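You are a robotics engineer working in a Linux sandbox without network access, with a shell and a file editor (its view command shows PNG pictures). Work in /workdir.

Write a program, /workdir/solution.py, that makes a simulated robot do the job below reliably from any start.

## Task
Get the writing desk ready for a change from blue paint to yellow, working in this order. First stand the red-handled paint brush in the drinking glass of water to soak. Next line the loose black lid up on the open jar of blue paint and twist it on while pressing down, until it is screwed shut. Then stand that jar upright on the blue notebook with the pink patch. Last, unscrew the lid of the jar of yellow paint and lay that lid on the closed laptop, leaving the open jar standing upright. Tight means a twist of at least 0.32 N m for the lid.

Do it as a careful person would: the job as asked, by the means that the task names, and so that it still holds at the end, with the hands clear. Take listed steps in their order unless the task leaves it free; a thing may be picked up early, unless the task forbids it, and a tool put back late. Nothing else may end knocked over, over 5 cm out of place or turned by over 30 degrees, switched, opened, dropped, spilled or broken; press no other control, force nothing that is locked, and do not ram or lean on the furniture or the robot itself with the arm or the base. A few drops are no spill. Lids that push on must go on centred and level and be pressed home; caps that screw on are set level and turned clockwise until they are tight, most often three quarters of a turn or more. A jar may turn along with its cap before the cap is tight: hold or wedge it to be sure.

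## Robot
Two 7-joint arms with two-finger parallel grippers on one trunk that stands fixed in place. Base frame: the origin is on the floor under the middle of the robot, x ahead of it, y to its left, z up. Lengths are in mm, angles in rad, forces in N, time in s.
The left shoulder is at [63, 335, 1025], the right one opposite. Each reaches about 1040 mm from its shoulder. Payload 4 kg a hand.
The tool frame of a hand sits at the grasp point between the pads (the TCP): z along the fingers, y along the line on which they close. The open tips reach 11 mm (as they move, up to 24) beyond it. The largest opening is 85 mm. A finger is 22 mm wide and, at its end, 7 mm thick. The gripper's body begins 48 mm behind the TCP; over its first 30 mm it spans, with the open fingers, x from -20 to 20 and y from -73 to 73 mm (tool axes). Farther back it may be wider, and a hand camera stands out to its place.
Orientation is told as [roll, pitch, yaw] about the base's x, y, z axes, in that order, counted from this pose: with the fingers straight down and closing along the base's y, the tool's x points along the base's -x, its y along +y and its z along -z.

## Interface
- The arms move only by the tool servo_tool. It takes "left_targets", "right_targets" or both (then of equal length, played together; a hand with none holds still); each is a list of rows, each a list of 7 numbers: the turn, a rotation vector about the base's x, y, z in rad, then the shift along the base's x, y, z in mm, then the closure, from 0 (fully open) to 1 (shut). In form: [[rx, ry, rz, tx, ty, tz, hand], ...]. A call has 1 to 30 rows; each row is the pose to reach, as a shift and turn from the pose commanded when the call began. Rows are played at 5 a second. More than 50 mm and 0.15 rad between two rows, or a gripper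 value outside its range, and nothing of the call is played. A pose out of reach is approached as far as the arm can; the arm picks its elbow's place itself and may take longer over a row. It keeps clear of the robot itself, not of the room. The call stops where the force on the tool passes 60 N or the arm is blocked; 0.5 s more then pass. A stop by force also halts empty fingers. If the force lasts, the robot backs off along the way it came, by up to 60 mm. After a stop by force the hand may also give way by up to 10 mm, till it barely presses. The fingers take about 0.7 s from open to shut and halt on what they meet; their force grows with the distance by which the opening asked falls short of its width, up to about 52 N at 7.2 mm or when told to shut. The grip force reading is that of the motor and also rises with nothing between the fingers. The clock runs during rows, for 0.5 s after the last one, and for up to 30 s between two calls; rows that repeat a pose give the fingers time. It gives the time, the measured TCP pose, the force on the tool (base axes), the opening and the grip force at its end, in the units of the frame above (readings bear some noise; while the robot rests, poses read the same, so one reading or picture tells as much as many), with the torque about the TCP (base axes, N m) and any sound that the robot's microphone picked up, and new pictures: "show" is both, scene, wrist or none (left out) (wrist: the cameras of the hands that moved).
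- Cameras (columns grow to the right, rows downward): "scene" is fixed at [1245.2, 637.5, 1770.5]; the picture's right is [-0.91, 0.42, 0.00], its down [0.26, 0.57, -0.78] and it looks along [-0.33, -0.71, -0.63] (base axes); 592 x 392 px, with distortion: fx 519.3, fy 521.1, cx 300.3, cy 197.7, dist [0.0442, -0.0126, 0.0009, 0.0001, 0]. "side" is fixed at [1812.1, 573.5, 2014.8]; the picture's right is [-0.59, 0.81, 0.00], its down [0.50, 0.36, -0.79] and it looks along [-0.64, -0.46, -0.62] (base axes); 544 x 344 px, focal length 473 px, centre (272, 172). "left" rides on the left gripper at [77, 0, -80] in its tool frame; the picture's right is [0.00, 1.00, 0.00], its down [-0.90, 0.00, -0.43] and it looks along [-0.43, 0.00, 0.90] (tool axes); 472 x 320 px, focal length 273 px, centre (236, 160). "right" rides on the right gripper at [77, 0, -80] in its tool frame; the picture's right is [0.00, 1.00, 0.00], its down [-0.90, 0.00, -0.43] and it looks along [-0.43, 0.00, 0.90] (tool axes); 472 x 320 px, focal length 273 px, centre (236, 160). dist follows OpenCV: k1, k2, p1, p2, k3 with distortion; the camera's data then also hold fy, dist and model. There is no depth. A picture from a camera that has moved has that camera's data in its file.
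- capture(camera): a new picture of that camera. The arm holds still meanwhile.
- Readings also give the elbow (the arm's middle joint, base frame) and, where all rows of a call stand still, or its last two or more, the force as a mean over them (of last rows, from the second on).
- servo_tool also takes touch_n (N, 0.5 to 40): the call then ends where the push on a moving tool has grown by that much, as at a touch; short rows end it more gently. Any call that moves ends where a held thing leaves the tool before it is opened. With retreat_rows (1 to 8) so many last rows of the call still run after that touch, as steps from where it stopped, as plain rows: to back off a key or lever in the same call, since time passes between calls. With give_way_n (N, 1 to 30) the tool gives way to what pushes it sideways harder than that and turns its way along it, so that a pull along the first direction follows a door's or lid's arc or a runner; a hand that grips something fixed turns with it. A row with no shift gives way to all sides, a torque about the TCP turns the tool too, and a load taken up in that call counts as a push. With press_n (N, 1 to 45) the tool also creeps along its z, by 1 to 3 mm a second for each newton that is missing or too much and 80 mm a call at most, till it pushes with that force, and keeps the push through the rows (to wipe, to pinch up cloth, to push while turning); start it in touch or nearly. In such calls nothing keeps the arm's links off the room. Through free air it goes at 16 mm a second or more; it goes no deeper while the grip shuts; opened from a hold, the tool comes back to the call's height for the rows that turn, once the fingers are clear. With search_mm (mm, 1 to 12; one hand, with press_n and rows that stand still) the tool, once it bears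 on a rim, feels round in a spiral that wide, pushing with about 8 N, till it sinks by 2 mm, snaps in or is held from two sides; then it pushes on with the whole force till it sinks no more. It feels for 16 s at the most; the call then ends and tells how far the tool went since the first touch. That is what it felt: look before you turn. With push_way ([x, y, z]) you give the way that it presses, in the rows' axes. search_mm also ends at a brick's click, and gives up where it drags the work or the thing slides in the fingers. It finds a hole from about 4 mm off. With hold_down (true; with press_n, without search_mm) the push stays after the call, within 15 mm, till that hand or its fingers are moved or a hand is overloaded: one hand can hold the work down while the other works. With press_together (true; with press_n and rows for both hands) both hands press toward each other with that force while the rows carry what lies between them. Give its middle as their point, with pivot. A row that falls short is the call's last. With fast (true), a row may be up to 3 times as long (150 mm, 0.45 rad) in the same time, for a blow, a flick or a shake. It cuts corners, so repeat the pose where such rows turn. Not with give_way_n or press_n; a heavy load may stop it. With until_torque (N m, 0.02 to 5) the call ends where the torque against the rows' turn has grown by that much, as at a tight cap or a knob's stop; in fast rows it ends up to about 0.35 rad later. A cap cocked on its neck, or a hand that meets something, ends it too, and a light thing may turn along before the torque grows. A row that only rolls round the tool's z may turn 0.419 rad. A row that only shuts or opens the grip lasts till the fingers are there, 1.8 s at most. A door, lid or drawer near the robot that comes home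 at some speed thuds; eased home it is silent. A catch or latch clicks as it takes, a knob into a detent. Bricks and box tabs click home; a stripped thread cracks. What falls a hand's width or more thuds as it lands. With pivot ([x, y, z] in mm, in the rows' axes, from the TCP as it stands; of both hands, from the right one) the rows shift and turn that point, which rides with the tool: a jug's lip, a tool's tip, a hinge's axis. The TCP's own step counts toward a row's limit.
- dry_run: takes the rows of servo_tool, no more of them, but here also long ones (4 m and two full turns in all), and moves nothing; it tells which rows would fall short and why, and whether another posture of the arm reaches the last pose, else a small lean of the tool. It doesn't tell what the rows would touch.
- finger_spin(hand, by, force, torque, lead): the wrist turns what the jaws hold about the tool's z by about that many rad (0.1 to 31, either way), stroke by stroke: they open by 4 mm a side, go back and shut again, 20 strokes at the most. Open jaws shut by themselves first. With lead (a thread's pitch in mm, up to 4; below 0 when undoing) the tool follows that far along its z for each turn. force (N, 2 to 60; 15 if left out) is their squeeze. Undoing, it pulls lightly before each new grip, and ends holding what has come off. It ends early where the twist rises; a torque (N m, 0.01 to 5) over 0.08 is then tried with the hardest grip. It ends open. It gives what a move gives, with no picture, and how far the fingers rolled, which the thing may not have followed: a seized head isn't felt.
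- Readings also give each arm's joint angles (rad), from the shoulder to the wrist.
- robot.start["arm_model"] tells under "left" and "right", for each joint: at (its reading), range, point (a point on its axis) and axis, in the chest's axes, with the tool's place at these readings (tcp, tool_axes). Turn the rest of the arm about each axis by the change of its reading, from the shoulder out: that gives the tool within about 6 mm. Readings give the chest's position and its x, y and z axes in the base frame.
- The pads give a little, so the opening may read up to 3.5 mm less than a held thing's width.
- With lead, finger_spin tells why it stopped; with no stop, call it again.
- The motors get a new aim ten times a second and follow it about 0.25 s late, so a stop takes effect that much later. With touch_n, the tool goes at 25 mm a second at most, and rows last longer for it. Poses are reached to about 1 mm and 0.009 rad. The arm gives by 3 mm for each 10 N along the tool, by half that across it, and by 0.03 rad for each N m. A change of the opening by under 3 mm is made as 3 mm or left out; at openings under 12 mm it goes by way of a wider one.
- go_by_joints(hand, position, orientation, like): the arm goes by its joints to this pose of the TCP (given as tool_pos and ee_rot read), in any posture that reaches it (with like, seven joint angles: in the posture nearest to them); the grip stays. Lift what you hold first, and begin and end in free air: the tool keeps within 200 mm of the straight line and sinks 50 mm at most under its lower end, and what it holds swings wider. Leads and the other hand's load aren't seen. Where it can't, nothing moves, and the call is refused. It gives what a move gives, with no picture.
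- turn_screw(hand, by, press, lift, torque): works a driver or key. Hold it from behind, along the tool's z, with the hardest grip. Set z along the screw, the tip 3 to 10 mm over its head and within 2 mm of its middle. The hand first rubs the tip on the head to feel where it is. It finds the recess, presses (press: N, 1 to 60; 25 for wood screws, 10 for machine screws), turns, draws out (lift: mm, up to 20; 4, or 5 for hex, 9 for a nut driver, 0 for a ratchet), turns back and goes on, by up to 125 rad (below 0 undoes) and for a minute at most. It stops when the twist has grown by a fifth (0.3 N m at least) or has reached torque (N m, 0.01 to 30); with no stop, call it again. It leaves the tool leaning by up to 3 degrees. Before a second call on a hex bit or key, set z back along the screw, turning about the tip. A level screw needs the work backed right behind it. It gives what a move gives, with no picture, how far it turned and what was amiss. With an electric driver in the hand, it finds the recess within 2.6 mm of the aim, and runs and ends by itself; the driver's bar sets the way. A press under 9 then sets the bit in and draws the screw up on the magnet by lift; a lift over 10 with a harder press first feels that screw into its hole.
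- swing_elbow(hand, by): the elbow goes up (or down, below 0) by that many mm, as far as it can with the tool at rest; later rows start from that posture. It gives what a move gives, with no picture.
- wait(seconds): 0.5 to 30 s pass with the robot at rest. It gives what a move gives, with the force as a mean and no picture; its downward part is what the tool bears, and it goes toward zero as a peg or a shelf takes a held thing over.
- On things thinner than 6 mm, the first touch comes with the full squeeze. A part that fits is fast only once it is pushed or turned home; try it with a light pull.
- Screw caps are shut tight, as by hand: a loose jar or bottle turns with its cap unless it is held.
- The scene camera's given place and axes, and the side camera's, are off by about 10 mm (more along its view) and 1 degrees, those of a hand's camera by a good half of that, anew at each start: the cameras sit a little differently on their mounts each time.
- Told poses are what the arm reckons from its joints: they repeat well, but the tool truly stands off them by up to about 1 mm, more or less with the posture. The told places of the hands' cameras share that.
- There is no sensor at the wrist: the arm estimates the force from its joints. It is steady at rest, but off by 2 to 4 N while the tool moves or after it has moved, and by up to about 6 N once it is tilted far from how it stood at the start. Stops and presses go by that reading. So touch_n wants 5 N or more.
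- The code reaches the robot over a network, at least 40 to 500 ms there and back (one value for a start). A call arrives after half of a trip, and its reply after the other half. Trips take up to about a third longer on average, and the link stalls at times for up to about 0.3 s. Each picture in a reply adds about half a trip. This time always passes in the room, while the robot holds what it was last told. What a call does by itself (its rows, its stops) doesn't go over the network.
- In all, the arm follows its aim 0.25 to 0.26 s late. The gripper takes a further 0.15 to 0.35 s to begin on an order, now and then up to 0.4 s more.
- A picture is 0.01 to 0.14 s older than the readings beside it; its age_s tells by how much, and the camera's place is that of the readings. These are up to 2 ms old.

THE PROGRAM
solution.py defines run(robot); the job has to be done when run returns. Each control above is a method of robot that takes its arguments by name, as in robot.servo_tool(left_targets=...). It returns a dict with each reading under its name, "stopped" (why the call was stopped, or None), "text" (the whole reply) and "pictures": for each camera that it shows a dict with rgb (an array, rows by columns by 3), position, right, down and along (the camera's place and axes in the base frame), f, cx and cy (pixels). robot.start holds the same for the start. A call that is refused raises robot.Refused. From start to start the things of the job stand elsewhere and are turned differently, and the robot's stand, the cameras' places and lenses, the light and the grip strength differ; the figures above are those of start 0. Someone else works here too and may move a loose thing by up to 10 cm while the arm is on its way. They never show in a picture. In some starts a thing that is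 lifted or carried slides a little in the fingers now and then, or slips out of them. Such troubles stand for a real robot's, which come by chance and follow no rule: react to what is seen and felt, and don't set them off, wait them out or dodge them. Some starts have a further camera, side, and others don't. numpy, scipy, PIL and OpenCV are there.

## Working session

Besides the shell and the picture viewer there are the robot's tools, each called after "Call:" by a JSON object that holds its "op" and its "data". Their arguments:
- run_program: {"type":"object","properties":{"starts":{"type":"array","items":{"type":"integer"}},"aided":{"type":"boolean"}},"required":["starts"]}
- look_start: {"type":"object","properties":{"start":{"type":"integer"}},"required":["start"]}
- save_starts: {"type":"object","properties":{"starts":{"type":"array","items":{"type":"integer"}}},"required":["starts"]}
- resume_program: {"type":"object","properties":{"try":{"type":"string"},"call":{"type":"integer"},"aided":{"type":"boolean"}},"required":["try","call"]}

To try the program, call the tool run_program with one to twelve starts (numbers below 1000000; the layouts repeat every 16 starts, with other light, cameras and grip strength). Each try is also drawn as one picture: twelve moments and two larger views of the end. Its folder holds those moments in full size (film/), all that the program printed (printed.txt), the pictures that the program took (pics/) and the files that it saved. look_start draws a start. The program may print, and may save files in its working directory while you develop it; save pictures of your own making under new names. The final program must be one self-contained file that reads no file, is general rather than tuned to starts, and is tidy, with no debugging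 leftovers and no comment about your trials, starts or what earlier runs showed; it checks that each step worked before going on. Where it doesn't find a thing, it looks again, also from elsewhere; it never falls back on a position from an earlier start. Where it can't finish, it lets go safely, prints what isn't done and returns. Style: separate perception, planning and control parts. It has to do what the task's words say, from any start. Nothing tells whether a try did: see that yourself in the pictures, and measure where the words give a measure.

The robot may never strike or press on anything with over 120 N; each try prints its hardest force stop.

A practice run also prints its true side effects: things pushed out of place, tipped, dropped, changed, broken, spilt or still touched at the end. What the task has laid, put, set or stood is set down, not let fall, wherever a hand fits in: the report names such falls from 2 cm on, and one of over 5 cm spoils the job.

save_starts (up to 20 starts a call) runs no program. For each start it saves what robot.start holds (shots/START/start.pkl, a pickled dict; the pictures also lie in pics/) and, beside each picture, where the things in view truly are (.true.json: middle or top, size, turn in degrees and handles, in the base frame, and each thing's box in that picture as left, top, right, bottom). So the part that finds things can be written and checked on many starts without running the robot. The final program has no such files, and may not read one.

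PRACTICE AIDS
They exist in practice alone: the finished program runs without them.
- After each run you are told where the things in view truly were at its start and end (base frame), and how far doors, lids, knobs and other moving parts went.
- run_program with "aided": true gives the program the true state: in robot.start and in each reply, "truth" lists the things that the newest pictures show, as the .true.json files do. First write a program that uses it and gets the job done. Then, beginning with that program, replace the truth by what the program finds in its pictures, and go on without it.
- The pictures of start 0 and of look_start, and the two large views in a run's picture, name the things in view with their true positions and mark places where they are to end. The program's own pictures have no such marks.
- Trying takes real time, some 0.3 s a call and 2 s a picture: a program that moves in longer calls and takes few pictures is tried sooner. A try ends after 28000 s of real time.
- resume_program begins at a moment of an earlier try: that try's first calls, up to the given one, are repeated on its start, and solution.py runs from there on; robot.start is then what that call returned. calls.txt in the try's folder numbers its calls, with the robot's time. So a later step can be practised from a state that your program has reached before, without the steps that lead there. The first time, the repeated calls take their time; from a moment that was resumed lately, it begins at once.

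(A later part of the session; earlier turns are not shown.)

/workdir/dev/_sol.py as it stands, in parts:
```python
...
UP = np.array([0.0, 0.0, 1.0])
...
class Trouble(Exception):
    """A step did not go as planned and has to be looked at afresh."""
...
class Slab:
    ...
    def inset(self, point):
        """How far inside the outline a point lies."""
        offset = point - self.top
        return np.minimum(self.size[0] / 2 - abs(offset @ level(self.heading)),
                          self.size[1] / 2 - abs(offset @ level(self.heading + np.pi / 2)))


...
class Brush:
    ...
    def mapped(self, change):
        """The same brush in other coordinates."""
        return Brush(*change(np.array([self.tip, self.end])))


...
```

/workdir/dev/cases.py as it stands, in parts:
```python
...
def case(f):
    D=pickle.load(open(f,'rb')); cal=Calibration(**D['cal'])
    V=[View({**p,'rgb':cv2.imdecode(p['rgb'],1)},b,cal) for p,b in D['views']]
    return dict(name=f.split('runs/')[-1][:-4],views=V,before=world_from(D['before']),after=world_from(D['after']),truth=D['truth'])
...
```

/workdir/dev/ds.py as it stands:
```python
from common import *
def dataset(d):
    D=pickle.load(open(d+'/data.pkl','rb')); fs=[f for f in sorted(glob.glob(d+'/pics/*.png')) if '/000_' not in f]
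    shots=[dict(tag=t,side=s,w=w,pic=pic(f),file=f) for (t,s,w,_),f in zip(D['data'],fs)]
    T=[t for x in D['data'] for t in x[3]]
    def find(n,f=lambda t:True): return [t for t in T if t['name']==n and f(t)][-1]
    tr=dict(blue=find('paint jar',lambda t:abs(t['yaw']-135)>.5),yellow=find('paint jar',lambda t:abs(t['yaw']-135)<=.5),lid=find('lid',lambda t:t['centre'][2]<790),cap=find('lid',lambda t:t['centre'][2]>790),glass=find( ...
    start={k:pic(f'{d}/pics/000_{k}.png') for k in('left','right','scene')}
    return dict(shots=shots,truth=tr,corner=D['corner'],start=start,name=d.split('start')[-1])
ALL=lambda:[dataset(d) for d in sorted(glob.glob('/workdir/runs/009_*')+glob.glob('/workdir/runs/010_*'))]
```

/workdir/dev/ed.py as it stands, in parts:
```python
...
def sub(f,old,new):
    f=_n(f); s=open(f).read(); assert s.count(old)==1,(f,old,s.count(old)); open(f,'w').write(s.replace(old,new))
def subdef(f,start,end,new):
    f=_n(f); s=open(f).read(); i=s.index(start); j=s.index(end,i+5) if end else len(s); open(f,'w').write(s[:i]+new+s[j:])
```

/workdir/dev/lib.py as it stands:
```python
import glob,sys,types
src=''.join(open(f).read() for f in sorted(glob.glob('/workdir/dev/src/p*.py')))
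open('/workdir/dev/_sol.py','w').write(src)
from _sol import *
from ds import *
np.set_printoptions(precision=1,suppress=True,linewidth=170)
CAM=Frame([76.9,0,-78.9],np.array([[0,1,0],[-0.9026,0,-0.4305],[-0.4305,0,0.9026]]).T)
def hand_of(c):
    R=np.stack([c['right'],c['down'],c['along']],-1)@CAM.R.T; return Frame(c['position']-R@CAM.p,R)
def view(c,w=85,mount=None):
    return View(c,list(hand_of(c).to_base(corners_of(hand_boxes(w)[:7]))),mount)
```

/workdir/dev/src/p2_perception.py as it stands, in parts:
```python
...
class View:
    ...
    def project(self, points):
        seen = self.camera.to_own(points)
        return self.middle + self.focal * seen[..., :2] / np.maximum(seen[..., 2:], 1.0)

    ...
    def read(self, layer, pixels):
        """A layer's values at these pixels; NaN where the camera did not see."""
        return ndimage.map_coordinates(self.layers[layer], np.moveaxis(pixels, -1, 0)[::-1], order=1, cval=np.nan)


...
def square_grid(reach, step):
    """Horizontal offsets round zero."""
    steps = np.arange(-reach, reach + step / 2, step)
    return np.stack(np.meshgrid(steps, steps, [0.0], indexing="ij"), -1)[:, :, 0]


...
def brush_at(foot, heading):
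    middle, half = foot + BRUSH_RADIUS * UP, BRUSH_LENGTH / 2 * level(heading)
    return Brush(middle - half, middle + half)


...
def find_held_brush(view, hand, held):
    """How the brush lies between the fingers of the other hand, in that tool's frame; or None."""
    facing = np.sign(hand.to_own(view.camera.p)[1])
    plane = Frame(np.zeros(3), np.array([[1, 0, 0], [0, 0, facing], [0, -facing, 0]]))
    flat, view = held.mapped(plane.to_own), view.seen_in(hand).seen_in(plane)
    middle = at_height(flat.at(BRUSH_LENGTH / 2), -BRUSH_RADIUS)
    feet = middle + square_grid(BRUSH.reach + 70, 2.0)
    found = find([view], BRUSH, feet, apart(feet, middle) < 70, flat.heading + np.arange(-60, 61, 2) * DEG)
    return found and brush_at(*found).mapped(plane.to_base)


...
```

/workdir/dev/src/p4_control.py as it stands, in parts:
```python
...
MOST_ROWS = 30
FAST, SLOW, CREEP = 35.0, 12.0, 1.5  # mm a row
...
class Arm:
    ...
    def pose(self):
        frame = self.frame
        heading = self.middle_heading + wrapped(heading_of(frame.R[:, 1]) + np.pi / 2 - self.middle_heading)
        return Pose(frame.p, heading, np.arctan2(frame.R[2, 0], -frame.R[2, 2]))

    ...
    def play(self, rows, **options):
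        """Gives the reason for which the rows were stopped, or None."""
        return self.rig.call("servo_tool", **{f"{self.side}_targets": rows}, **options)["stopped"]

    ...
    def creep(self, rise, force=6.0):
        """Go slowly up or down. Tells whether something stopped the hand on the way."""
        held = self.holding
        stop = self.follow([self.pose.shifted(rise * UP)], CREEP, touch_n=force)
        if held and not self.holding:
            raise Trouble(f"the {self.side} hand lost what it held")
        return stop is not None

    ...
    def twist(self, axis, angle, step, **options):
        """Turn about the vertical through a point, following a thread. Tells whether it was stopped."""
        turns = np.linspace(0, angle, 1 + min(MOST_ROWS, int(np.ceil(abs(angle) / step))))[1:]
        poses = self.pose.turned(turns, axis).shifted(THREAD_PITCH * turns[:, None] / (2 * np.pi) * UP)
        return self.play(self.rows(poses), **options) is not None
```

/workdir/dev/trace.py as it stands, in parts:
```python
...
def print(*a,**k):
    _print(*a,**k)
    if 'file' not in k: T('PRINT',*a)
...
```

```bash
cd /workdir/dev/src; cat p4_control.py p6_job.py
```

```text
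# ======================================================================================
# Control: moving, gripping, feeling and looking
# ======================================================================================

FINGERS_DOWN = np.diag([-1.0, 1.0, -1.0])  # the tool's axes at zero roll, pitch and yaw
MOST_ROWS = 30
FAST, SLOW, CREEP = 35.0, 12.0, 1.5  # mm a row


class Rig:
    """The robot with its two arms and its latest readings."""

    def __init__(self, robot):
        self.robot, self.readings = robot, dict(robot.start)
        self.left, self.right = Arm(self, "left", 135 * DEG), Arm(self, "right", -30 * DEG)

    def call(self, control, **arguments):
        try:
            reply = getattr(self.robot, control)(**arguments)
        except self.robot.Refused as refusal:
            raise Trouble(f"{control} was refused: {refusal}") from refusal
        self.readings.update(reply)
        return reply

    def other(self, arm):
        return self.right if arm is self.left else self.left

    def view(self, arm, picture):
        """A picture of this arm's camera, without what the hands hide."""
        other = self.other(arm)
        boxes = corners_of(hand_boxes(arm.opening)[:FINGER_BOXES])
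        others = corners_of(np.r_[hand_boxes(other.opening), WRIST_BOXES])
        return View(picture, [*arm.pose.to_base(boxes), *other.pose.to_base(others)], arm.calibration)


class Arm:
    def __init__(self, rig, side, middle_heading):
        self.rig, self.side, self.middle_heading = rig, side, middle_heading
        self.closure, self.calibration = 0.0, None

    def read(self, name):
        return np.array(self.rig.readings[f"{self.side}_{name}"], float)

    @property
    def opening(self):
        return float(self.read("grip_width"))

    @property
    def frame(self):
        return Frame(self.read("tool_pos"), Rotation.from_euler("xyz", self.read("ee_rot")).as_matrix() @ FINGERS_DOWN)

    @property
    def pose(self):
        frame = self.frame
        heading = self.middle_heading + wrapped(heading_of(frame.R[:, 1]) + np.pi / 2 - self.middle_heading)
        return Pose(frame.p, heading, np.arctan2(frame.R[2, 0], -frame.R[2, 2]))

    def look(self):
        return self.rig.view(self, self.rig.call("capture", camera=self.side)["pictures"][self.side])

    def rows(self, poses):
        here = self.frame
        turns = Rotation.from_matrix(poses.R @ here.R.T).as_rotvec()
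        return np.c_[turns, poses.p - here.p, np.full(len(turns), self.closure)].tolist()

    def play(self, rows, **options):
        """Gives the reason for which the rows were stopped, or None."""
        return self.rig.call("servo_tool", **{f"{self.side}_targets": rows}, **options)["stopped"]

    def follow(self, route, step, turn=0.12, **options):
        """Go along the waypoints. Gives the reason of a stop, or None."""
        poses = sampled([self.pose, *route], step, turn)
        for first in range(0, len(poses.p), MOST_ROWS):
            stop = self.play(self.rows(poses[first:first + MOST_ROWS]), **options)
            if stop:
                return stop
        return None

    def move(self, *route, step=SLOW, within=4.0, **options):
        """Go along the waypoints and end within so many mm of the last one."""
        goal = route[-1]
        for waypoints in (route, [goal], [goal]):
            stop = self.follow(waypoints, step, **options)
            if stop:
                raise Trouble(f"the {self.side} hand was {stop}")
            miss = max(length(self.frame.p - goal.p), 60 * length(self.frame.R - goal.R).max())
            if miss < within:
                return
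        if miss > 4.0:
            raise Trouble(f"the {self.side} hand fell {miss:.0f} mm short")

    def approach(self, grip):
        """Go in to a grip along the fingers, so slowly that they would not strike anything hard."""
        self.move(grip.backed(STANDOFF - 15), grip, step=5.0, within=1.5, touch_n=12)

    def jump(self, pose, like):
        """Go by joints, into the posture nearest to the given angles."""
        angles = Rotation.from_matrix(pose.R @ FINGERS_DOWN).as_euler("xyz")
        self.rig.call("go_by_joints", hand=self.side, position=pose.p.tolist(), orientation=angles.tolist(), like=like)
        self.move(pose)

    def open_to(self, opening):
        self.closure = 1 - opening / FULL_OPENING
        self.play([[0.0] * 6 + [self.closure]] * 2)

    def grasp(self, width, tolerance=3.5):
        """Shut the fingers on something of this width."""
        self.open_to(0.0)
        if abs(self.opening - width) > tolerance:
            raise Trouble(f"the {self.side} hand grips {self.opening:.0f} mm instead of {width:.0f}")

    @property
    def holding(self):
        return self.closure == 1 and self.opening > 2.5

    def creep(self, rise, force=6.0):
        """Go slowly up or down. Tells whether something stopped the hand on the way."""
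        held = self.holding
        stop = self.follow([self.pose.shifted(rise * UP)], CREEP, touch_n=force)
        if held and not self.holding:
            raise Trouble(f"the {self.side} hand lost what it held")
        return stop is not None

    def touch_down(self, height):
        """Go down until the hand bears on something. Gives how far over the expected height that is."""
        above = np.inf
        while self.pose.p[2] > height - 9:
            start = self.pose.p[2]
            if self.creep(min(height - 8 - start, -5)):
                before, above = above, self.pose.p[2] - height
                if above < 3 or before - above < 1:
                    return above
            elif start - self.pose.p[2] < 1:
                break
        raise Trouble(f"the {self.side} hand felt nothing where it expected to")

    def twist(self, axis, angle, step, **options):
        """Turn about the vertical through a point, following a thread. Tells whether it was stopped."""
        turns = np.linspace(0, angle, 1 + min(MOST_ROWS, int(np.ceil(abs(angle) / step))))[1:]
        poses = self.pose.turned(turns, axis).shifted(THREAD_PITCH * turns[:, None] / (2 * np.pi) * UP)
        return self.play(self.rows(poses), **options) is not None


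# ======================================================================================
# The job
# ======================================================================================

class Job:
    ROUNDS = 16  # of looking and acting; five or six do when all goes well

    def __init__(self, robot):
        self.hands = Hands(robot)
        self.lid_tight = self.lid_laid = False
        self.steps = [("stand the brush in the glass", self.brush_soaks, self.soak_brush),
                      ("screw the lid onto the blue jar", lambda: self.lid_tight, self.close_blue_jar),
                      ("stand the blue jar on the notebook", self.jar_on_notebook, self.shelve_blue_jar),
                      ("lay the yellow jar's lid on the laptop", self.yellow_jar_open, self.open_yellow_jar)]

    @property
    def world(self):
        return self.hands.world

    def brush_soaks(self):
        return self.world.brush is not None and self.world.brush.standing

    def jar_on_notebook(self):
        return self.lid_tight and self.world.notebook.inset(self.world.blue_jar) > JAR_RADIUS

    def yellow_jar_open(self):
        return self.lid_laid and "yellow_jar" not in self.world.capped

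    def wanted(self, world):
        """The things that have to show on the desk."""
        jar = "yellow_jar" if self.lid_tight else "blue_jar"
        loose = ["lid"] if jar not in world.capped and not self.lid_laid else []
        return ["notebook", "laptop", "brush", "glass", "blue_jar", "yellow_jar", *loose]

    def find_station(self, name, tilts):
        """Make room, as far as needed, for both hands to work on a jar."""
        def fetched():
            return plan_station(self.world, name, tilts) or (
                self.hands.carry(name, lambda feet: station_costs(self.world, name, tilts, feet))
                and plan_station(self.world, name, tilts))

        station = fetched()
        if not station and self.world.lid is not None and self.world.notebook.inset(self.world.lid) < 0:
            station = self.hands.carry("lid", lambda feet: slab_costs(self.world.notebook, feet)) and fetched()
        if not station and not self.brush_soaks():
            station = self.hands.carry("glass", lambda feet: glass_costs(self.world, name, feet)) and fetched()
        if not station:
            raise Trouble(f"there is no room to work on the {name.replace('_', ' ')}")
        return station

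    def soak_brush(self):
        """The blue jar is made accessible first, since the standing brush may bar the way to it."""
        hands, brush = self.hands, self.world.brush
        grip = brush_grip(brush.foot, brush.heading)
        if brush_room(hands.obstacles(hands.right, "brush"), grip) < 0:
            hands.fetch_brush()
        elif not self.lid_tight and not plan_station(self.world, "blue_jar", [0.0]):
            self.find_station("blue_jar", [0.0])
        else:
            lean = plan_lean(self.world, brush.mapped(grip.to_own), hands.obstacles(hands.right, "brush", "glass"))
            hands.stand_brush(lean, hands.take_brush())

    def close_blue_jar(self):
        hands, station = self.hands, self.find_station("blue_jar", [0.0])
        hands.hold_jar("blue_jar", station)
        jar = self.world.blue_jar
        if "blue_jar" in self.world.capped:
            hands.unscrew(jar, station)
        else:
            grips = free_grips(UPRIGHT_LID_HANDLE, self.world.lid, hands.obstacles(hands.right, "lid"))
            if not grips:
                raise Trouble("there is no room to take the lid")
            hands.take("lid", LID_HANDLE, grips[0])
        hands.travel(hands.right, neck_grip(jar, station.sweep[1], 0.0).shifted(30 * UP))
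        hands.seat_lid(jar)
        hands.load, self.world.lid, self.world.capped = None, None, self.world.capped | {"blue_jar"}
        if hands.screw_on(jar, station) < 0.5 * np.pi:
            raise Trouble("the lid is stuck askew on the jar")
        self.lid_tight = True
        hands.release(LID_OPENING)
        hands.free_jar()

    def shelve_blue_jar(self):
        if not self.hands.carry("blue_jar", lambda feet: slab_costs(self.world.notebook, feet)):
            raise Trouble("there is no way for the blue jar to the notebook")

    def open_yellow_jar(self):
        hands = self.hands
        if "yellow_jar" in self.world.capped:
            enough = tilt_for_laptop(self.world)
            station = self.find_station("yellow_jar", sorted(np.arange(0, 37, 6) * DEG, key=lambda tilt: (tilt < enough, tilt)))
            hands.hold_jar("yellow_jar", station)
            hands.unscrew(self.world.yellow_jar, station)
            self.world.capped -= {"yellow_jar"}
            hands.free_jar()

        def lay_lid():
            return hands.carry("lid", lambda feet: slab_costs(self.world.laptop, feet))

        if not (lay_lid() or hands.carry("lid", lambda feet: regrip_costs(self.world, feet)) and lay_lid()):
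            raise Trouble("there is no way for the lid to the laptop")
        self.lid_laid = True

    def undone(self):
        return [(words, action) for words, done, action in self.steps if not done()]

    def give_up(self, trouble):
        print(f"Stopping: {trouble}.")
        try:
            self.hands.let_go()
        except Trouble as further:
            print(f"The hands are not clear: {further}.")
        print("Not done: " + "; ".join(words for words, _ in self.undone()) + ".")

    def work(self):
        """Look the desk over and do the first step that is not done, until none is left."""
        self.hands.get_ready()
        for _ in range(self.ROUNDS):
            words = "look the desk over"
            try:
                self.hands.survey(self.wanted)
                if not self.undone():
                    return
                words, action = self.undone()[0]
                action()
            except Trouble as trouble:
                print(f"While trying to {words}: {trouble}.")
                self.hands.let_go()
        raise Trouble("too many attempts have failed")


def run(robot):
    job = Job(robot)
    try:
        job.work()
        print("All steps are done.")
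    except Trouble as trouble:
        job.give_up(trouble)
```

```bash
cd /workdir/dev/src; cat p5_skills.py; cat trace.py; cat ../build.sh; cat ../tr.sh
```

```text
HUB = Pose([490.0, -370.0, 1040.0], -30 * DEG)  # where the right hand is free to turn
RIGHT_POSTURE = [0.0, 0.35, 0.0, 1.45, 0.0, 1.35, -0.5]  # at the hub, with shoulder and wrist unwound
LEFT_POSTURE = [0.8, 1.0, 0.3, 1.8, 0.0, -1.0, 2.5]  # with the elbow inward, high over the chair
VANTAGES = (  # the place looked at (along, deep), the hand's heading and tilt, the camera's distance
    [(110, 110, -10, 15, 350), (160, 150, -60, 25, 370), (350, 170, -45, 45, 420), (390, 180, 25, 22, 400),
     (520, 170, 10, 35, 410), (720, 220, 15, 52, 480)],
    [(110, 70, 30, 10, 370), (330, 240, -15, 35, 420), (430, 80, -30, 25, 410), (560, 260, -15, 55, 500),
     (660, 110, 45, 42, 440)])
TIGHT, SNUG = 0.7, 0.45  # N m; the lid is turned until it stands the first, well over the 0.32 asked


@dataclass
class Load:
    """What the right hand carries: its name, and its foot and outline in the tool's frame."""
    name: str
    foot: np.ndarray
    points: np.ndarray
    origin: Pose = None  # the grip with which it was taken off the desk


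class Hands:
    """What the two hands can do together, and what they know of the desk."""

    def __init__(self, robot):
        self.rig = Rig(robot)
        self.left, self.right = self.rig.left, self.rig.right
        self.world, self.load = World(), None
        self.overview = None  # what the parked left hand saw as the last survey began

    def obstacles(self, arm, *without):
        other = self.rig.other(arm)
        return Obstacles(self.world, without, (other.pose, other.opening))

    def travel(self, arm, goal, *without):
        points = hand_points(round(arm.opening))
        if arm is self.right and self.load:
            points, without = np.r_[points, self.load.points], (*without, self.load.name)
        arm.move(*plan_travel(arm.side, arm.pose, goal, self.obstacles(arm, *without), points), step=FAST)

    def get_ready(self):
        """Find the desk, bring both arms into their postures and calibrate the left camera."""
        views = [self.rig.view(arm, self.rig.robot.start["pictures"][arm.side]) for arm in (self.left, self.right)]
        for heading in (-180, -105, -30):
            self.right.move(Pose(HUB.p, heading * DEG), step=FAST)
            if self.world.desk is None:
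                views.append(self.right.look())
                self.world.desk = find_desk(views)
        if self.world.desk is None:
            raise Trouble("the desk is not to be seen")
        park, views = parking_pose(self.world.desk), []
        self.left.jump(park, LEFT_POSTURE)
        for along, rise, turn, tilt in ((-90, 30, 25, 10), (0, 70, 5, 20), (70, 20, -10, 5), (0, 0, 0, 0)):
            self.left.move(Pose(park.p + along * self.world.desk.along + rise * UP, park.heading + turn * DEG,
                                park.tilt + tilt * DEG), step=FAST)
            views.append(self.left.look())
        self.left.calibration = calibrate(views, self.left.frame)

    def stand_back(self):
        """Bring both hands away from the desk, and their arms into their usual postures."""
        self.travel(self.right, HUB)
        joints = self.right.read("joint angles")
        if joints[[1, 5]].min() < 0 or abs(joints[[0, 4]]).max() > 1.5:
            self.right.jump(HUB, RIGHT_POSTURE)
        park = parking_pose(self.world.desk)
        if length(self.left.pose.p - park.p) > 30:
            self.travel(self.left, park)
            self.left.jump(park, LEFT_POSTURE)

    def survey(self, wanted):
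        """Look the desk over, from further places if one of the wanted things does not show."""
        self.right.open_to(FULL_OPENING)
        self.stand_back()
        self.overview, views = self.left.look(), []
        for vantages in VANTAGES:
            for along, deep, heading, tilt, distance in vantages:
                vantage = looking_pose(self.world.desk.point(along, deep), heading * DEG, tilt * DEG, distance)
                try:
                    self.travel(self.right, vantage)
                except Trouble:
                    self.stand_back()
                views.append(self.right.look())
            if self.right.calibration is None:
                self.right.calibration = calibrate(views, self.right.frame)
                views = [View(view.picture, view.blockers, self.right.calibration) for view in views]
                self.world.desk = find_desk(views) or self.world.desk
            world = find_things(views, self.world)
            missing = [name for name in wanted(world) if getattr(world, name) is None]
            if not missing:
                self.world = world
                return
        raise Trouble("there is no sign of the " + " and the ".join(missing).replace("_", " "))

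    def look_again(self, name, radius=8.0):
        """Make sure that a round thing is still in its place, and measure that from nearby."""
        foot = find_again([self.right.look()], self.world, name, radius)
        if foot is None:
            raise Trouble(f"the {name.replace('_', ' ')} is no longer where it was")
        shift = foot - getattr(self.world, name)
        setattr(self.world, name, foot)
        return shift

    def take(self, name, handle, grip):
        """Take hold of a round thing with the right hand."""
        self.right.open_to(handle.opening)
        self.travel(self.right, grip.backed(STANDOFF))
        grip = grip.shifted(self.look_again(name))
        self.right.approach(grip)
        self.right.grasp(handle.width)
        self.take_up(name, getattr(self.world, name), grip)

    def take_up(self, name, foot, origin=None):
        """Note that the right hand now holds a round thing."""
        hand = self.right.frame
        self.load = Load(name, hand.to_own(foot), hand.to_own(outline_of(name, foot)), origin)

    def release(self, opening):
        """Open the right hand and draw it back."""
        self.right.open_to(opening)
        self.load = None
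        self.right.move(self.right.pose.backed(STANDOFF))

    def carry(self, name, cost_of):
        """Set a round thing down at a place that cost_of rates well. Tells whether there was one."""
        if self.load:
            setattr(self.world, name, self.right.frame.to_base(self.load.foot))
        carry = plan_carry(self.world, name, cost_of, self.obstacles(self.right, name), self.load and self.right.pose)
        if carry is None:
            return False
        height = carry.grip.p[2] + carry.foot[2] - getattr(self.world, name)[2]
        if not self.load:
            self.take(name, carry.handle, carry.grip)
        self.right.move(self.right.pose.shifted((carry.route[0].p[2] - self.right.pose.p[2]) * UP), *carry.route[1:],
                        carry.route[-1].shifted((height + 16 - carry.route[-1].p[2]) * UP))
        self.right.touch_down(height)
        setattr(self.world, name, carry.foot)
        self.release(carry.handle.opening)
        return True

    def hold_jar(self, name, station):
        """Steady a jar with the left hand, under the eye of the right one, and measure where it then is."""
        self.left.open_to(JAR_OPENING)
        self.travel(self.left, station.hold.backed(STANDOFF))
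        self.right.open_to(LID_OPENING)
        self.travel(self.right, neck_grip(getattr(self.world, name), np.mean(station.sweep), station.tilt).backed(STANDOFF))
        hold = station.hold.shifted(self.look_again(name))
        self.left.move(hold.backed(STANDOFF - 15), hold, within=2.0)
        self.left.grasp(JAR_HANDLES[0].width)
        self.look_again(name)

    def free_jar(self):
        """Open the left hand and draw it back, if it is at a jar."""
        if self.left.closure == 1:
            self.left.open_to(JAR_OPENING)
        if self.left.pose.p[2] < MAT_Z + 60 and self.world.desk.coordinates(self.left.pose.p)[1] > 10:
            self.left.move(self.left.pose.backed(STANDOFF))

    def seat_lid(self, jar):
        """Set the held lid on a jar so that it sinks over the neck."""
        pose = self.right.pose
        seated = neck_grip(jar, pose.heading, pose.tilt).shifted(3 * UP)
        for aside in (np.zeros(3), *3 * level(pose.heading + np.arange(4) * np.pi / 2)):
            self.right.move(seated.shifted(aside + 16 * UP), within=1.5)
            if self.right.touch_down(seated.p[2]) > 3:
                self.right.play([[0.0] * 6 + [1.0]] * 2, press_n=10, search_mm=6)
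            if self.right.holding and self.right.pose.p[2] < seated.p[2] + 3:
                return
            self.right.move(self.right.pose.shifted(10 * UP))
        raise Trouble("the lid does not sink onto the jar's neck")

    def regrip_lid(self, jar, heading, tilt, rise):
        """Take the lid on a jar anew, at another heading."""
        self.right.open_to(REGRIP_OPENING)
        self.right.follow([self.right.pose.shifted(5 * UP)], SLOW)
        self.right.move(*neck_grip(jar, np.linspace(self.right.pose.heading, heading, 7)[1:], tilt).shifted(rise * UP),
                        within=2.0)
        self.right.grasp(LID_HANDLE.width)

    def screw_on(self, jar, station):
        """Press the seated lid down and turn it clockwise until it is tight. Gives the angle turned."""
        turned, snug = 0.0, False
        while turned < 3 * np.pi:
            start = self.right.pose.heading
            angle, step, torque = (max(station.sweep[0] - start, -0.6), 0.025, TIGHT) if snug else (station.sweep[0] - start, 0.08, SNUG)
            stopped = self.right.twist(jar, angle, step, press_n=10, push_way=(-UP).tolist(), until_torque=torque)
            turned += start - self.right.pose.heading
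            if not self.right.holding:
                raise Trouble("the lid has left the fingers")
            if stopped and snug:
                return turned
            snug = stopped
            self.regrip_lid(jar, station.sweep[1], station.tilt, 1.0)
        raise Trouble("the lid turns without getting tight")

    def unscrew(self, jar, station):
        """Turn the lid counterclockwise until a light pull lifts it off."""
        grip, turned = neck_grip(jar, station.sweep[0], station.tilt), 0.0
        self.travel(self.right, grip.backed(STANDOFF))
        self.right.approach(grip)
        self.right.grasp(LID_HANDLE.width)
        while 0 < turned < 1.4 * np.pi or self.right.creep(18, force=8):
            if turned > 5 * np.pi:
                raise Trouble("the lid does not come off")
            self.regrip_lid(jar, station.sweep[0], station.tilt, min(3.0, THREAD_PITCH * turned / (2 * np.pi)))
            self.right.twist(jar, station.span, 0.08, until_torque=2.0)
            turned += max(self.right.pose.heading - station.sweep[0], 0.2)
            grip = self.right.pose
        self.take_up("lid", lid_on(jar) + (self.right.pose.p[2] - grip.p[2] + 3) * UP)

    def take_brush(self, place=BRUSH_GRIP, turn=0.0, tilt=0.0):
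        """Pick the lying brush up. Gives it in the tool's frame."""
        brush = self.world.brush
        self.right.open_to(BRUSH_OPENING)
        self.travel(self.right, brush_grip(brush.foot, brush.heading, place, turn, tilt).backed(STANDOFF))
        brush = find_brush_again([self.right.look()], brush)
        if brush is None:
            raise Trouble("the brush is no longer where it was")
        grip = brush_grip(brush.foot, brush.heading, place, turn, tilt)
        self.right.approach(grip)
        self.right.grasp(7.0, 4.5)
        self.world.brush = gripped_brush(brush, place, turn)
        held = self.world.brush.mapped(grip.to_own)
        self.load = Load("brush", held.tip, brush_points(held), grip)
        self.right.move(grip.shifted(40 * UP))
        return held

    def fetch_brush(self):
        """Lay a brush that has come to lie awkwardly back on the notebook."""
        how, landing = plan_brush_fetch(self.world, self.obstacles(self.right, "brush"))
        self.take_brush(*how)
        self.travel(self.right, landing.shifted(25 * UP))
        self.right.touch_down(landing.p[2])
        self.release(BRUSH_OPENING)

    def watch_glass(self):
        """Make sure with the left camera that the glass has stayed in place since the survey."""
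        view = self.left.look()
        if glass_change(self.overview, view, self.world.glass) > 0.12:
            raise Trouble("the glass is no longer where it was")
        return view

    def stand_brush(self, lean, held):
        """Let the held brush down into the glass, and let go of it there."""
        glass = self.world.glass
        self.travel(self.right, soaking_pose(glass, max(lean, -15 * DEG), held).shifted(BRUSH_HOVER * UP))
        held = find_held_brush(self.watch_glass(), self.right.frame, held)
        if held is None:
            raise Trouble("the brush is not to be seen in the hand")
        goal = soaking_pose(glass, lean, held)
        self.right.move(goal.shifted(BRUSH_HOVER * UP))
        try:
            if self.right.follow([goal], 5.0, touch_n=7) and self.right.pose.p[2] > goal.p[2] + 15:
                raise Trouble("the brush does not go into the glass")
            self.watch_glass()
        except Trouble:
            self.right.move(goal.shifted(BRUSH_HOVER * UP))
            raise
        self.world.brush = held.mapped(self.right.frame.to_base)
        self.release(BRUSH_OPENING)

    def let_go(self):
        """Set down what the right hand carries and draw both hands clear."""
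        if self.load and self.right.holding and self.load.origin is None:
            self.free_jar()
            self.carry("lid", lambda feet: regrip_costs(self.world, feet))
        elif self.load and self.right.holding:
            origin = self.load.origin
            if apart(self.right.pose.p, origin.p) > 8:
                self.travel(self.right, origin.shifted(30 * UP))
            self.right.touch_down(origin.p[2])
        if self.right.pose.p[2] < MAT_Z + 200:
            self.release(min(FULL_OPENING, self.right.opening + 16) if self.right.holding else max(self.right.opening, 20))
        self.load = None
        self.free_jar()
#!/bin/bash
# build.sh [extra files...] -> solution.py ; with no args: final build
cd /workdir/dev; cat src/p*.py "$@" > /workdir/solution.py; python3 -m py_compile /workdir/solution.py && wc -l /workdir/solution.py
#!/bin/bash
# tr.sh RUN FROM TO : compact trace without truth lines
grep -v "^      truth" /workdir/runs/$1/trace.txt | sed -n "${2:-1},${3:-999}p" | sed -e 's/work\///; s/soak_brush/SB/; s/close_blue_jar/CB/; s/open_yellow_jar/OY/; s/shelve_blue_jar/SH/; s/find_station\/fetched\///; s/stopped in row/@/; s/ (right hand)//; s/ (left hand)//; s/the force on the tool changed by as much as was asked.*/TOUCH/; s/the torque grew by the amount asked.*/TORQUE/' | if [ -z "$Q" ]; then sed -e 's/ q \[[^]]*\]//'; else cat; fi | cut -c1-${W:-230}cat: trace.py: No such file or directory
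```

```bash
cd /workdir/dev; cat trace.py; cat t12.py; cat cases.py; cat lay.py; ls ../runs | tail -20
```

```text
# ---- dev trace
import time as _time, sys as _sys
_call=Rig.call; _n=[0]; _t0=_time.time()
def T(*a):
    with open('trace.txt','a') as f: print(*a,file=f)
def _f(x,d=1): return '['+' '.join(f'{v:.{d}f}' for v in np.ravel(x))+']'
_last=set()
def _truth(rig,reply):
    _seen.append(reply.get('truth') or [])
    for t in reply.get('truth') or []:
        k=(t['name'],str(t.get('centre')),t.get('yaw'),t.get('tilt'))
        if t['name'] in('lid','paint jar','paint brush','drinking glass','notebook','laptop') and k not in _last: _last.add(k); T('      truth',*k)
def _traced(self,control,**a):
    fr=_sys._getframe(1); names=[]
    while fr and fr.f_code.co_name!='run': names.append(fr.f_code.co_name); fr=fr.f_back
    try: r=_call(self,control,**a)
    except Trouble as e: T('REFUSED',control,e); raise
    _n[0]+=1; side=a.get('hand') or a.get('camera') or('left' if 'left_targets' in a else 'right')
    who='/'.join(n for n in names[::-1] if n not in('play','follow','do','attempt'))
    if control=='capture': T(_n[0],who,side); _truth(self,r); return r
    if control=='dry_run': T(_n[0],who,r['text'][:200]); return r
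    arm=getattr(self,side); P=arm.pose; o=self.left if arm is self.right else self.right
    opts={k:v for k,v in a.items() if not k.endswith('targets') and k not in('like','position','orientation','hand')}
    T(_n[0],f"{r.get('clock')}",who,side[0].upper(),len(a.get(side+'_targets',[])),opts or '',_f(P.p),f'h{P.heading/DEG:.1f} t{P.tilt/DEG:.1f} w{arm.opening:.1f}'+(f' g{float(arm.read("gripper_force")):.0f}' if 'grasp' in names else ''),'F',_f(arm.read('ft_force'),0),'Tz',_f(arm.read('ft_torque')[2],2),'oTz',_f(o.read('ft_torque')[2],2),'q',_f(arm.read('joint angles'),1),(r['stopped'] or '')[:90],*[l for l in r['text'].split('\n') if 'sound' in l or 'heard' in l or 'search' in l])
    return r
Rig.call=_traced
def _wrap(name,fmt):
    f=globals()[name]
    def g(*a,**k):
        t=_time.process_time(); r=f(*a,**k); t=_time.process_time()-t
        if name!='plan_travel' or t>1: T('   >',name,fmt(r,*a),f'{t:.1f}s')
        return r
    globals()[name]=g
_o=lambda x:None if x is None else _f(x)
def _w(w,*a): return f"{set(w.capped)} "+' '.join(f'{n} {_o(getattr(w,n))}' for n in('glass','blue_jar','yellow_jar','lid'))+f" brush {w.brush and _f(w.brush.at(120))+_f(w.brush.axis,2)} nb {w.notebook and _f(w.notebook.top)} lap {w.laptop and _f(w.laptop.top)}"
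_wrap('find_things',_w); _wrap('find_again',lambda r,v,w,n,rad:f'{n} {_o(r)}'); _wrap('calibrate',lambda r,*v:_f(r.mount)); _wrap('plan_brush_fetch',lambda r,*a:f'{r[0][0]} turn{r[0][1]/DEG:.0f} t{r[0][2]/DEG:.0f} to {_f(r[1].p)} h{r[1].heading/DEG:.0f}')
_wrap('find_held_brush',lambda r,v,h,held:f'{r and _f(r.tip)+_f(r.axis,2)} expected {_f(held.tip)}'); _wrap('find_brush_again',lambda r,*a:r and _f(r.at(120))+_f(r.axis,2))
_wrap('plan_carry',lambda c,w,n,*a:c and f'{n} {c.handle.grip.__name__} h{c.grip.heading/DEG:.0f} t{c.grip.tilt/DEG:.0f} lift{c.route[0].p[2]-c.grip.p[2]:.0f} to {_f(c.foot)}')
_wrap('glass_change',lambda r,*a:f'{r:.3f}'); _wrap('plan_travel',lambda r,*a:' '.join(_f(p.p,0) for p in r[:2]))
_print=print
def print(*a,**k):
    _print(*a,**k)
    if 'file' not in k: T('PRINT',*a)
import pickle as _pk
_ft=find_things; _k=[0]; _seen=[]
def _plain(x):
    import dataclasses
    return {f.name:_plain(getattr(x,f.name)) for f in dataclasses.fields(x)} if dataclasses.is_dataclass(x) else x
def find_things(views,before):
    w=_ft(views,before); _k[0]+=1
    _pk.dump(dict(views=[({**v.picture,'rgb':cv2.imencode('.png',v.picture['rgb'])[1]},[np.float32(b) for b in v.blockers]) for v in views],cal=_plain(views[0].calibration),before=_plain(before),after=_plain(w),truth=[t for x in _seen[-len(views):] for t in x]),open(f'survey{_k[0]:02d}.pkl','wb'))
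    return w
from cases import *
import glob
for r in sorted(glob.glob('/workdir/runs/'+sys.argv[1]+'*')):
  o=r[-8:]
  for f in [r+'/survey01.pkl',sorted(glob.glob(r+'/survey*.pkl'))[-1]]:
    c=case(f); W=c['after']; feet=W.laptop.top+square_grid(240,3.); ins=W.laptop.inset(feet)
    S=pattern_scores(c['views'],LID_ON_BLACK,feet,[0.])[0]*(ins>10); g=find(c['views'],LID_ON_BLACK,feet,ins>10)
    o+=f' | {S.max():.2f} {feet[peak(S)][:2]} {g and g[0][:2]} {[t["centre"][:2] for t in c["truth"] if t["name"]=="lid" and abs(t["centre"][2]-785)<3][:1]}'
  print(o)
from lib import *
import _sol
def world_from(d):
    d=dict(d); d['desk']=Desk(**d['desk'])
    for k,c in(('notebook',Slab),('laptop',Slab),('brush',Brush)): d[k]=d[k] and c(**d[k])
    return World(**d)
def case(f):
    D=pickle.load(open(f,'rb')); cal=Calibration(**D['cal'])
    V=[View({**p,'rgb':cv2.imdecode(p['rgb'],1)},b,cal) for p,b in D['views']]
    return dict(name=f.split('runs/')[-1][:-4],views=V,before=world_from(D['before']),after=world_from(D['after']),truth=D['truth'])
def old_cases():
    f='/workdir/dev/old_cases.pkl'
    if not os.path.exists(f):
        out=[]
        for D in ALL():
            R=[s for s in D['shots'] if s['side']=='right']; raw=[view(D['start']['right'])]+[view(s['pic'],s['w']) for s in R[:6]]
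            m=calibrate(raw); V=[view(s['pic'],s['w'],m) for s in R]; k=find_desk(V[:6])
            out.append((D['name'],[(s['pic'],s['w']) for s in R[1:6]],(m.mount,m.white),(k.corner,k.inward),list(D['truth'].values())))
        P=[pic(f'/workdir/runs/015_start7/pics/{n}_right.png') for n in('160','162','164','166','169')]; m=calibrate([view(p) for p in P]); k=find_desk([view(p,85,m) for p in P])
        out.append(('sheen',[(p,85) for p in P],(m.mount,m.white),(k.corner,k.inward),[dict(name='lid',centre=[557,-527,837]),dict(name='lid',centre=[786,-234,826]),dict(name='drinking glass',centre=[717,-435,823]),dict(name='paint jar',centre=[557,-527,806]),dict(name='paint jar',centre=[786,-234,795])]))
        pickle.dump(out,open(f,'wb'))
    for n,P,m,k,T in pickle.load(open(f,'rb')):
        yield dict(name=n,views=[view(p,w,Calibration(*m)) for p,w in P],before=World(Desk(*k)),truth=T)
def margins(c,looks):
    W=World(c['before'].desk); V=c['views']
    for name,look,size,h in(('notebook',NOTEBOOK,NOTEBOOK_SIZE,NOTEBOOK_Z),('laptop',LAPTOP,LAPTOP_SIZE,LAPTOP_Z)):
        s=c.get('after') and getattr(c['after'],name)
        if not s:
            f=find(V,look,W.desk.grid((-100,1100),(-100,460),6)); s=f and Slab(at_height(f[0],h),f[1],size)
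        setattr(W,name,s)
    feet=W.desk.grid((-40,960),(-40,460),3); feet[...,2]=W.surface(feet); ok=open_desk(W.desk,feet)
    T={(t['name'],tuple(t['centre'])):t for t in c['truth'] if 'centre' in t}.values(); C=lambda n,g=lambda p:True:[np.array(t['centre'],float) for t in T if t['name']==n and g(t['centre'])]
    caps=C('lid',lambda p:p[2]>810); opens=[j for j in C('paint jar') if not any(apart(j,k)<10 for k in caps)]
    tr={'CAPPED_JAR':caps,'LID':C('lid',lambda p:p[2]<782),'GLASS':C('drinking glass'),'BLUE_JAR':opens if len(caps)<2 and caps and caps[0][2]<830 else [],'YELLOW_JAR':opens if caps and len(caps)==1 and caps[0][2]>830 else []}
    o=''
    for n in looks:
        S=pattern_scores(V,getattr(_sol,n),feet,[0.])[0]*ok; far=np.ones(S.shape,bool)
        for p in tr[n]+(opens if n in('CAPPED_JAR','LID') else [])+(caps if n=='LID' else []): far&=apart(feet,p)>50
        F=S*far; o+=f' {n[:4]} '+'/'.join(f'{S[apart(feet,p)<6].max():.2f}' for p in tr[n])+f' x{F.max():.2f}@'+'%d,%d'%W.desk.coordinates(feet[peak(F)])
    return c['name'][-18:]+o
from lib import *
def world_of(s):
    T=truth(s%16); f=lambda n,g=lambda t:True:[t for t in T if t['name']==n and g(t)]
    C=lambda t,z=761.:at_height(t.get('centre',t.get('top')),z)
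    nb=f('notebook')[0]; desk=Desk(np.zeros(3),-45*DEG); desk.corner=at_height(C(nb)-120*desk.along-135*level(desk.inward),760)
    lap=f('laptop')[0]; W=World(desk,Slab(C(nb,772),nb['yaw']*DEG,NOTEBOOK_SIZE),Slab(C(lap,778),lap['yaw']*DEG,LAPTOP_SIZE))
    W.glass=C((f('drinking glass')+f('water glass')+[dict(centre=[825,-371,0])])[0]); W.lid=desk.point(280,81); W.yellow_jar=desk.point(510,90)
    W.blue_jar=C([t for t in f('paint jar') if apart(C(t),W.yellow_jar)>10][0]); W.brush=Brush(desk.point(75,-42,776.2),desk.point(75,198,776.2)); W.capped=frozenset(['yellow_jar'])
    r=np.random.default_rng(s)
    while s>=16:
        W.glass=desk.point(r.uniform(315,505),r.uniform(120,285)); W.blue_jar=desk.point(r.uniform(330,510),r.uniform(50,305))
        if min(apart(W.glass,W.blue_jar),apart(W.glass,W.yellow_jar),apart(W.glass,W.lid))>98 and min(apart(W.blue_jar,W.yellow_jar),apart(W.blue_jar,W.lid))>74 and W.laptop.inset(W.glass)<-60 and W.laptop.inset(W.blue_jar)<-48: break
    return W
def plan_all(W,tag=''):
    import time
    t=time.time(); ab=lambda p:'(%d,%d)'%tuple(int(round(float(x))) for x in W.desk.coordinates(p))
    sc=lambda c,n:f'[{n} {c.handle.grip.__name__[:-5]} h{c.grip.heading/DEG:.0f} t{c.grip.tilt/DEG:.0f} z{c.route[0].p[2]-c.grip.p[2]:.0f}>{ab(c.foot)}]'
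    ss=lambda st:f'(H{st.hold.heading/DEG-135:.0f} t{st.tilt/DEG:.0f} {st.sweep[0]/DEG:.0f}..{st.sweep[1]/DEG:.0f})'
    park=(parking_pose(W.desk),78); O=lambda *n:Obstacles(W,n,park)
    o=f'{tag} g{ab(W.glass)} b{ab(W.blue_jar)}'
    def carry(name,cost,tag,g=None):
        nonlocal o
        c=plan_carry(W,name,cost,O(name),g)
        if c: o+=sc(c,tag); setattr(W,name,c.foot)
        return c
    def station(name,tilts):
        fetch=lambda:plan_station(W,name,tilts) or(carry(name,lambda f:station_costs(W,name,tilts,f),'fetch') and plan_station(W,name,tilts))
        st=fetch()
        if not st and W.lid is not None and carry('lid',lambda f:slab_costs(W.notebook,f),'clear'): st=fetch()
        if not st and not W.brush.standing and carry('glass',lambda f:glass_costs(W,name,f),'GLASS'): st=fetch()
        return st
    try:
        st=station('blue_jar',[0.]); o+=ss(st)
        h=plan_lean(W,W.brush.mapped(brush_grip(W.brush.foot,W.brush.heading).to_own),O('brush','glass')); tip=W.glass+9*UP-20*level(h); W.brush=Brush(tip,tip+240*unit(W.glass+125*UP+35*level(h)-tip))
        o+=f' lean{h/DEG:.0f}'
        st=station('blue_jar',[0.]); o+=ss(st); W.lid=None; W.capped|={'blue_jar'}
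        carry('blue_jar',lambda f:slab_costs(W.notebook,f),'shelve').foot
        need=tilt_for_laptop(W); tilts=sorted(np.arange(0,37,6)*DEG,key=lambda t:(t<need,t)); st=station('yellow_jar',tilts); o+=f' need{need/DEG:.0f}'+ss(st)
        W.lid=lid_on(W.yellow_jar)+20*UP; g=lid_grip(W.lid,st.sweep[1],st.tilt)
        c=carry('lid',lambda f:slab_costs(W.laptop,f),'lay',g)
        if not c:
            carry('lid',lambda f:regrip_costs(W,f),'regrip',g).foot; c=carry('lid',lambda f:slab_costs(W.laptop,f),'lay')
        o+=f' in{W.laptop.inset(c.foot):.0f}'
    except (Trouble,AttributeError) as e: o+=f' FAIL {e}'
    print(o,round(time.time()-t),flush=True)
if __name__=='__main__':
    import sys
    for s in map(int,sys.argv[1:]): plan_all(world_of(s),s)
014_start15
014_start7
015_start15
015_start7
016_start0
016_start15
016_start7
017_start0
017_start15
017_start7
018_start0
019_start0
019_start1
019_start10
019_start11
019_start3
019_start4
019_start7
019_start9
020_start7
```

```bash
cd /workdir/dev; cat x3.py; head -c 5000 ../runs/020_start7/printed.txt
```

```text
def run(robot):
    rig=Rig(robot); L,R=rig.left,rig.right
    R.closure=1.0
    z0=R.pose.p[2]
    R.follow([R.pose.shifted(-12*UP)],3.0)
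    for k in range(12):
        r=rig.call('servo_tool',right_targets=[[0,0,0,0,0,-1.0,1.0]]*2)
        print(k,round(z0-13-k,1),R.pose.p.round(1),round(R.pose.tilt/DEG,1),R.read('ft_force'),R.read('ft_torque'),r['stopped'])
        if r['stopped']: break
0 807.0 [ 894.3 -363.9  807.4] 24.2 [0.  0.2 2.5] [-0.08  0.12  0.01] None
1 806.0 [ 894.2 -364.1  806.3] 24.2 [0.3 0.3 2.2] [-0.09  0.11 -0.01] None
2 805.0 [ 894.3 -364.1  805.3] 24.2 [0.6 0.2 2. ] [0.04 0.06 0.03] None
3 804.0 [ 894.3 -364.1  804.4] 24.2 [0.4 0.8 1.6] [ 0.07 -0.01 -0.02] None
4 803.0 [ 894.2 -364.1  803.5] 24.2 [0.2 0.  1.6] [ 0.14 -0.03  0.02] None
5 802.0 [ 894.2 -364.   802. ] 24.2 [0.3 0.1 1.6] [ 0.18 -0.08  0.  ] None
6 801.0 [ 894.4 -364.2  801.2] 24.2 [ 0.6 -0.1  1.9] [ 0.2  -0.13 -0.07] None
7 800.0 [ 894.4 -364.2  800.8] 24.3 [ 1.  -0.2  2.5] [ 0.14 -0.17  0.06] None
8 799.0 [ 894.4 -364.2  800.5] 24.3 [ 0.8 -0.2  3.6] [ 0.13 -0.16  0.07] None
9 798.0 [ 894.5 -364.2  800.4] 24.3 [ 0.2 -0.1  4.8] [ 0.12 -0.16  0.07] None
10 797.0 [ 894.5 -364.2  800.3] 24.3 [-0.5  0.   6.1] [ 0.13 -0.13  0.08] None
11 796.0 [ 894.5 -364.2  800.3] 24.3 [-0.5 -0.1  6. ] [ 0.14 -0.13  0.07] None
```

```bash
cd /workdir/dev; python3 - <<'E'
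from ed import *
subdef('p4','    def creep(self','    def twist(self','''    def creep(self, rise, **options):
        """Go slowly up or down. Tells whether something stopped the hand on the way."""
        held, count = self.holding, min(MOST_ROWS, 1 + int(abs(rise) / CREEP))
        stop = self.play([[0.0] * 5 + [z, self.closure] for z in np.linspace(0, rise, count + 1)[1:].tolist()], **options)
        if held and not self.holding:
            raise Trouble(f"the {self.side} hand lost what it held")
        return stop is not None

    def touch_down(self, height):
        """Go down until the hand bears on something. Gives how far over the expected height that is.

        A stretched arm feels little of a force, so the last steps go by whether the hand still follows.
        """
        self.creep(height + 2 - self.pose.p[2], touch_n=6)
        while self.pose.p[2] > height - 22:
            start = self.pose.p[2]
            self.creep(-2.0)
            if start - self.pose.p[2] < 0.8:
                self.creep(2.0)
                return self.pose.p[2] - height
        raise Trouble(f"the {self.side} hand felt nothing where it expected to")

''')
sub('p5','self.right.creep(18, force=8)','self.right.creep(18, touch_n=8)')
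sub('p2','''    return found and brush_at(*found).mapped(plane.to_base)
''','''    if found is None:
        return None
    seen = brush_at(*found).mapped(plane.to_base)
    slid = held.tip @ held.axis - seen.tip @ seen.axis  # its ends show poorly, and it only slides downward
    return seen.mapped(lambda points: points + (slid - np.clip(slid, 0, 15)) * seen.axis)
''')
sub('p5','self.right.pose.p[2] > goal.p[2] + 15','self.right.pose.p[2] > goal.p[2] + 30')
sub('p3','< 44.5)','< 43)')
E
cat ed.py lib.py; grep -n "def touch_down" -B3 -A18 src/p4_control.py | head -40; python3 lay.py 1 4 13
```

```text
import os
os.chdir('/workdir/dev/src')
def _n(f): return [x for x in os.listdir('.') if x.startswith(f)][0]
def sub(f,old,new):
    f=_n(f); s=open(f).read(); assert s.count(old)==1,(f,old,s.count(old)); open(f,'w').write(s.replace(old,new))
def subdef(f,start,end,new):
    f=_n(f); s=open(f).read(); i=s.index(start); j=s.index(end,i+5) if end else len(s); open(f,'w').write(s[:i]+new+s[j:])
import glob,sys,types
src=''.join(open(f).read() for f in sorted(glob.glob('/workdir/dev/src/p*.py')))
open('/workdir/dev/_sol.py','w').write(src)
from _sol import *
from ds import *
np.set_printoptions(precision=1,suppress=True,linewidth=170)
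CAM=Frame([76.9,0,-78.9],np.array([[0,1,0],[-0.9026,0,-0.4305],[-0.4305,0,0.9026]]).T)
def hand_of(c):
    R=np.stack([c['right'],c['down'],c['along']],-1)@CAM.R.T; return Frame(c['position']-R@CAM.p,R)
def view(c,w=85,mount=None):
    return View(c,list(hand_of(c).to_base(corners_of(hand_boxes(w)[:7]))),mount)
123-            raise Trouble(f"the {self.side} hand lost what it held")
124-        return stop is not None
125-
126:    def touch_down(self, height):
127-        """Go down until the hand bears on something. Gives how far over the expected height that is.
128-
129-        A stretched arm feels little of a force, so the last steps go by whether the hand still follows.
130-        """
131-        self.creep(height + 2 - self.pose.p[2], touch_n=6)
132-        while self.pose.p[2] > height - 22:
133-            start = self.pose.p[2]
134-            self.creep(-2.0)
135-            if start - self.pose.p[2] < 0.8:
136-                self.creep(2.0)
137-                return self.pose.p[2] - height
138-        raise Trouble(f"the {self.side} hand felt nothing where it expected to")
139-
140-    def twist(self, axis, angle, step, **options):
141-        """Turn about the vertical through a point, following a thread. Tells whether it was stopped."""
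142-        turns = np.linspace(0, angle, 1 + min(MOST_ROWS, int(np.ceil(abs(angle) / step))))[1:]
143-        poses = self.pose.turned(turns, axis).shifted(THREAD_PITCH * turns[:, None] / (2 * np.pi) * UP)
144-        return self.play(self.rows(poses), **options) is not None
1 g(450,202) b(424,299)[fetch neck h-30 t20 z16>(368,75)](H-24 t0 -70..50) lean-30(H-24 t0 -70..50)[shelve jar h-45 t0 z16>(116,117)] need36(H0 t36 -65..5)[lay lid h5 t36 z8>(720,90)] in61 17
4 g(331,207) b(405,304)[clear lid h20 t0 z16>(126,137)][GLASS glass h-20 t72 z16>(303,179)][fetch jar h-40 t28 z16>(377,80)](H0 t0 -130..-10) lean-45(H0 t0 -130..-10)[shelve jar h-35 t0 z16>(125,122)] need42(H0 t12 -15..35)[regrip lid h35 t12 z8>(440,76)][lay lid h15 t48 z30>(692,160)] in74 46
13 g(336,281) b(503,165)[fetch jar h-35 t24 z16>(377,81)](H0 t0 -70..50) lean-70(H0 t0 -70..50)[shelve jar h-10 t0 z16>(125,109)] need36(H0 t36 -55..5)[lay lid h5 t36 z8>(650,118)] in55 15
```

```bash
cd /workdir/dev; cat > t13.py <<'E'
from cases import *
import glob
ims=[]
for r in sorted(glob.glob('/workdir/runs/'+sys.argv[1]+'*')):
    f=sorted(glob.glob(r+'/survey*.pkl'))[-1]
    c=case(f); W=c['after']; feet=W.laptop.top+square_grid(200,2.)
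    lid=[t["centre"] for t in c["truth"] if t["name"]=="lid" and abs(t["centre"][2]-785)<3][:1]
    if not lid: continue
    row=[]
    for v in c['views'][2:6]:
        p=-v.read('shade',v.project(feet+6*UP)); p=np.log(p); m=np.nanmedian(p[W.laptop.inset(feet)>5])
        row.append(np.uint8(np.nan_to_num(np.clip(128+(p-m)*150,0,255))))
    ims.append(np.hstack(row)); print(r[-8:],lid)
cv2.imwrite('/workdir/view/a.png',np.vstack(ims))
E
python3 t13.py 019
```

```text
9_start0 [[1024.0, -314.0, 785.0]]
_start10 [[1043.0, -136.0, 785.0]]
_start11 [[912.0, -128.0, 785.0]]
9_start3 [[939.0, -89.0, 785.0]]
9_start7 [[899.0, -362.0, 785.0]]/workdir/dev/t13.py:11: RuntimeWarning: All-NaN slice encountered
  p=-v.read('shade',v.project(feet+6*UP)); p=np.log(p); m=np.nanmedian(p[W.laptop.inset(feet)>5])
```

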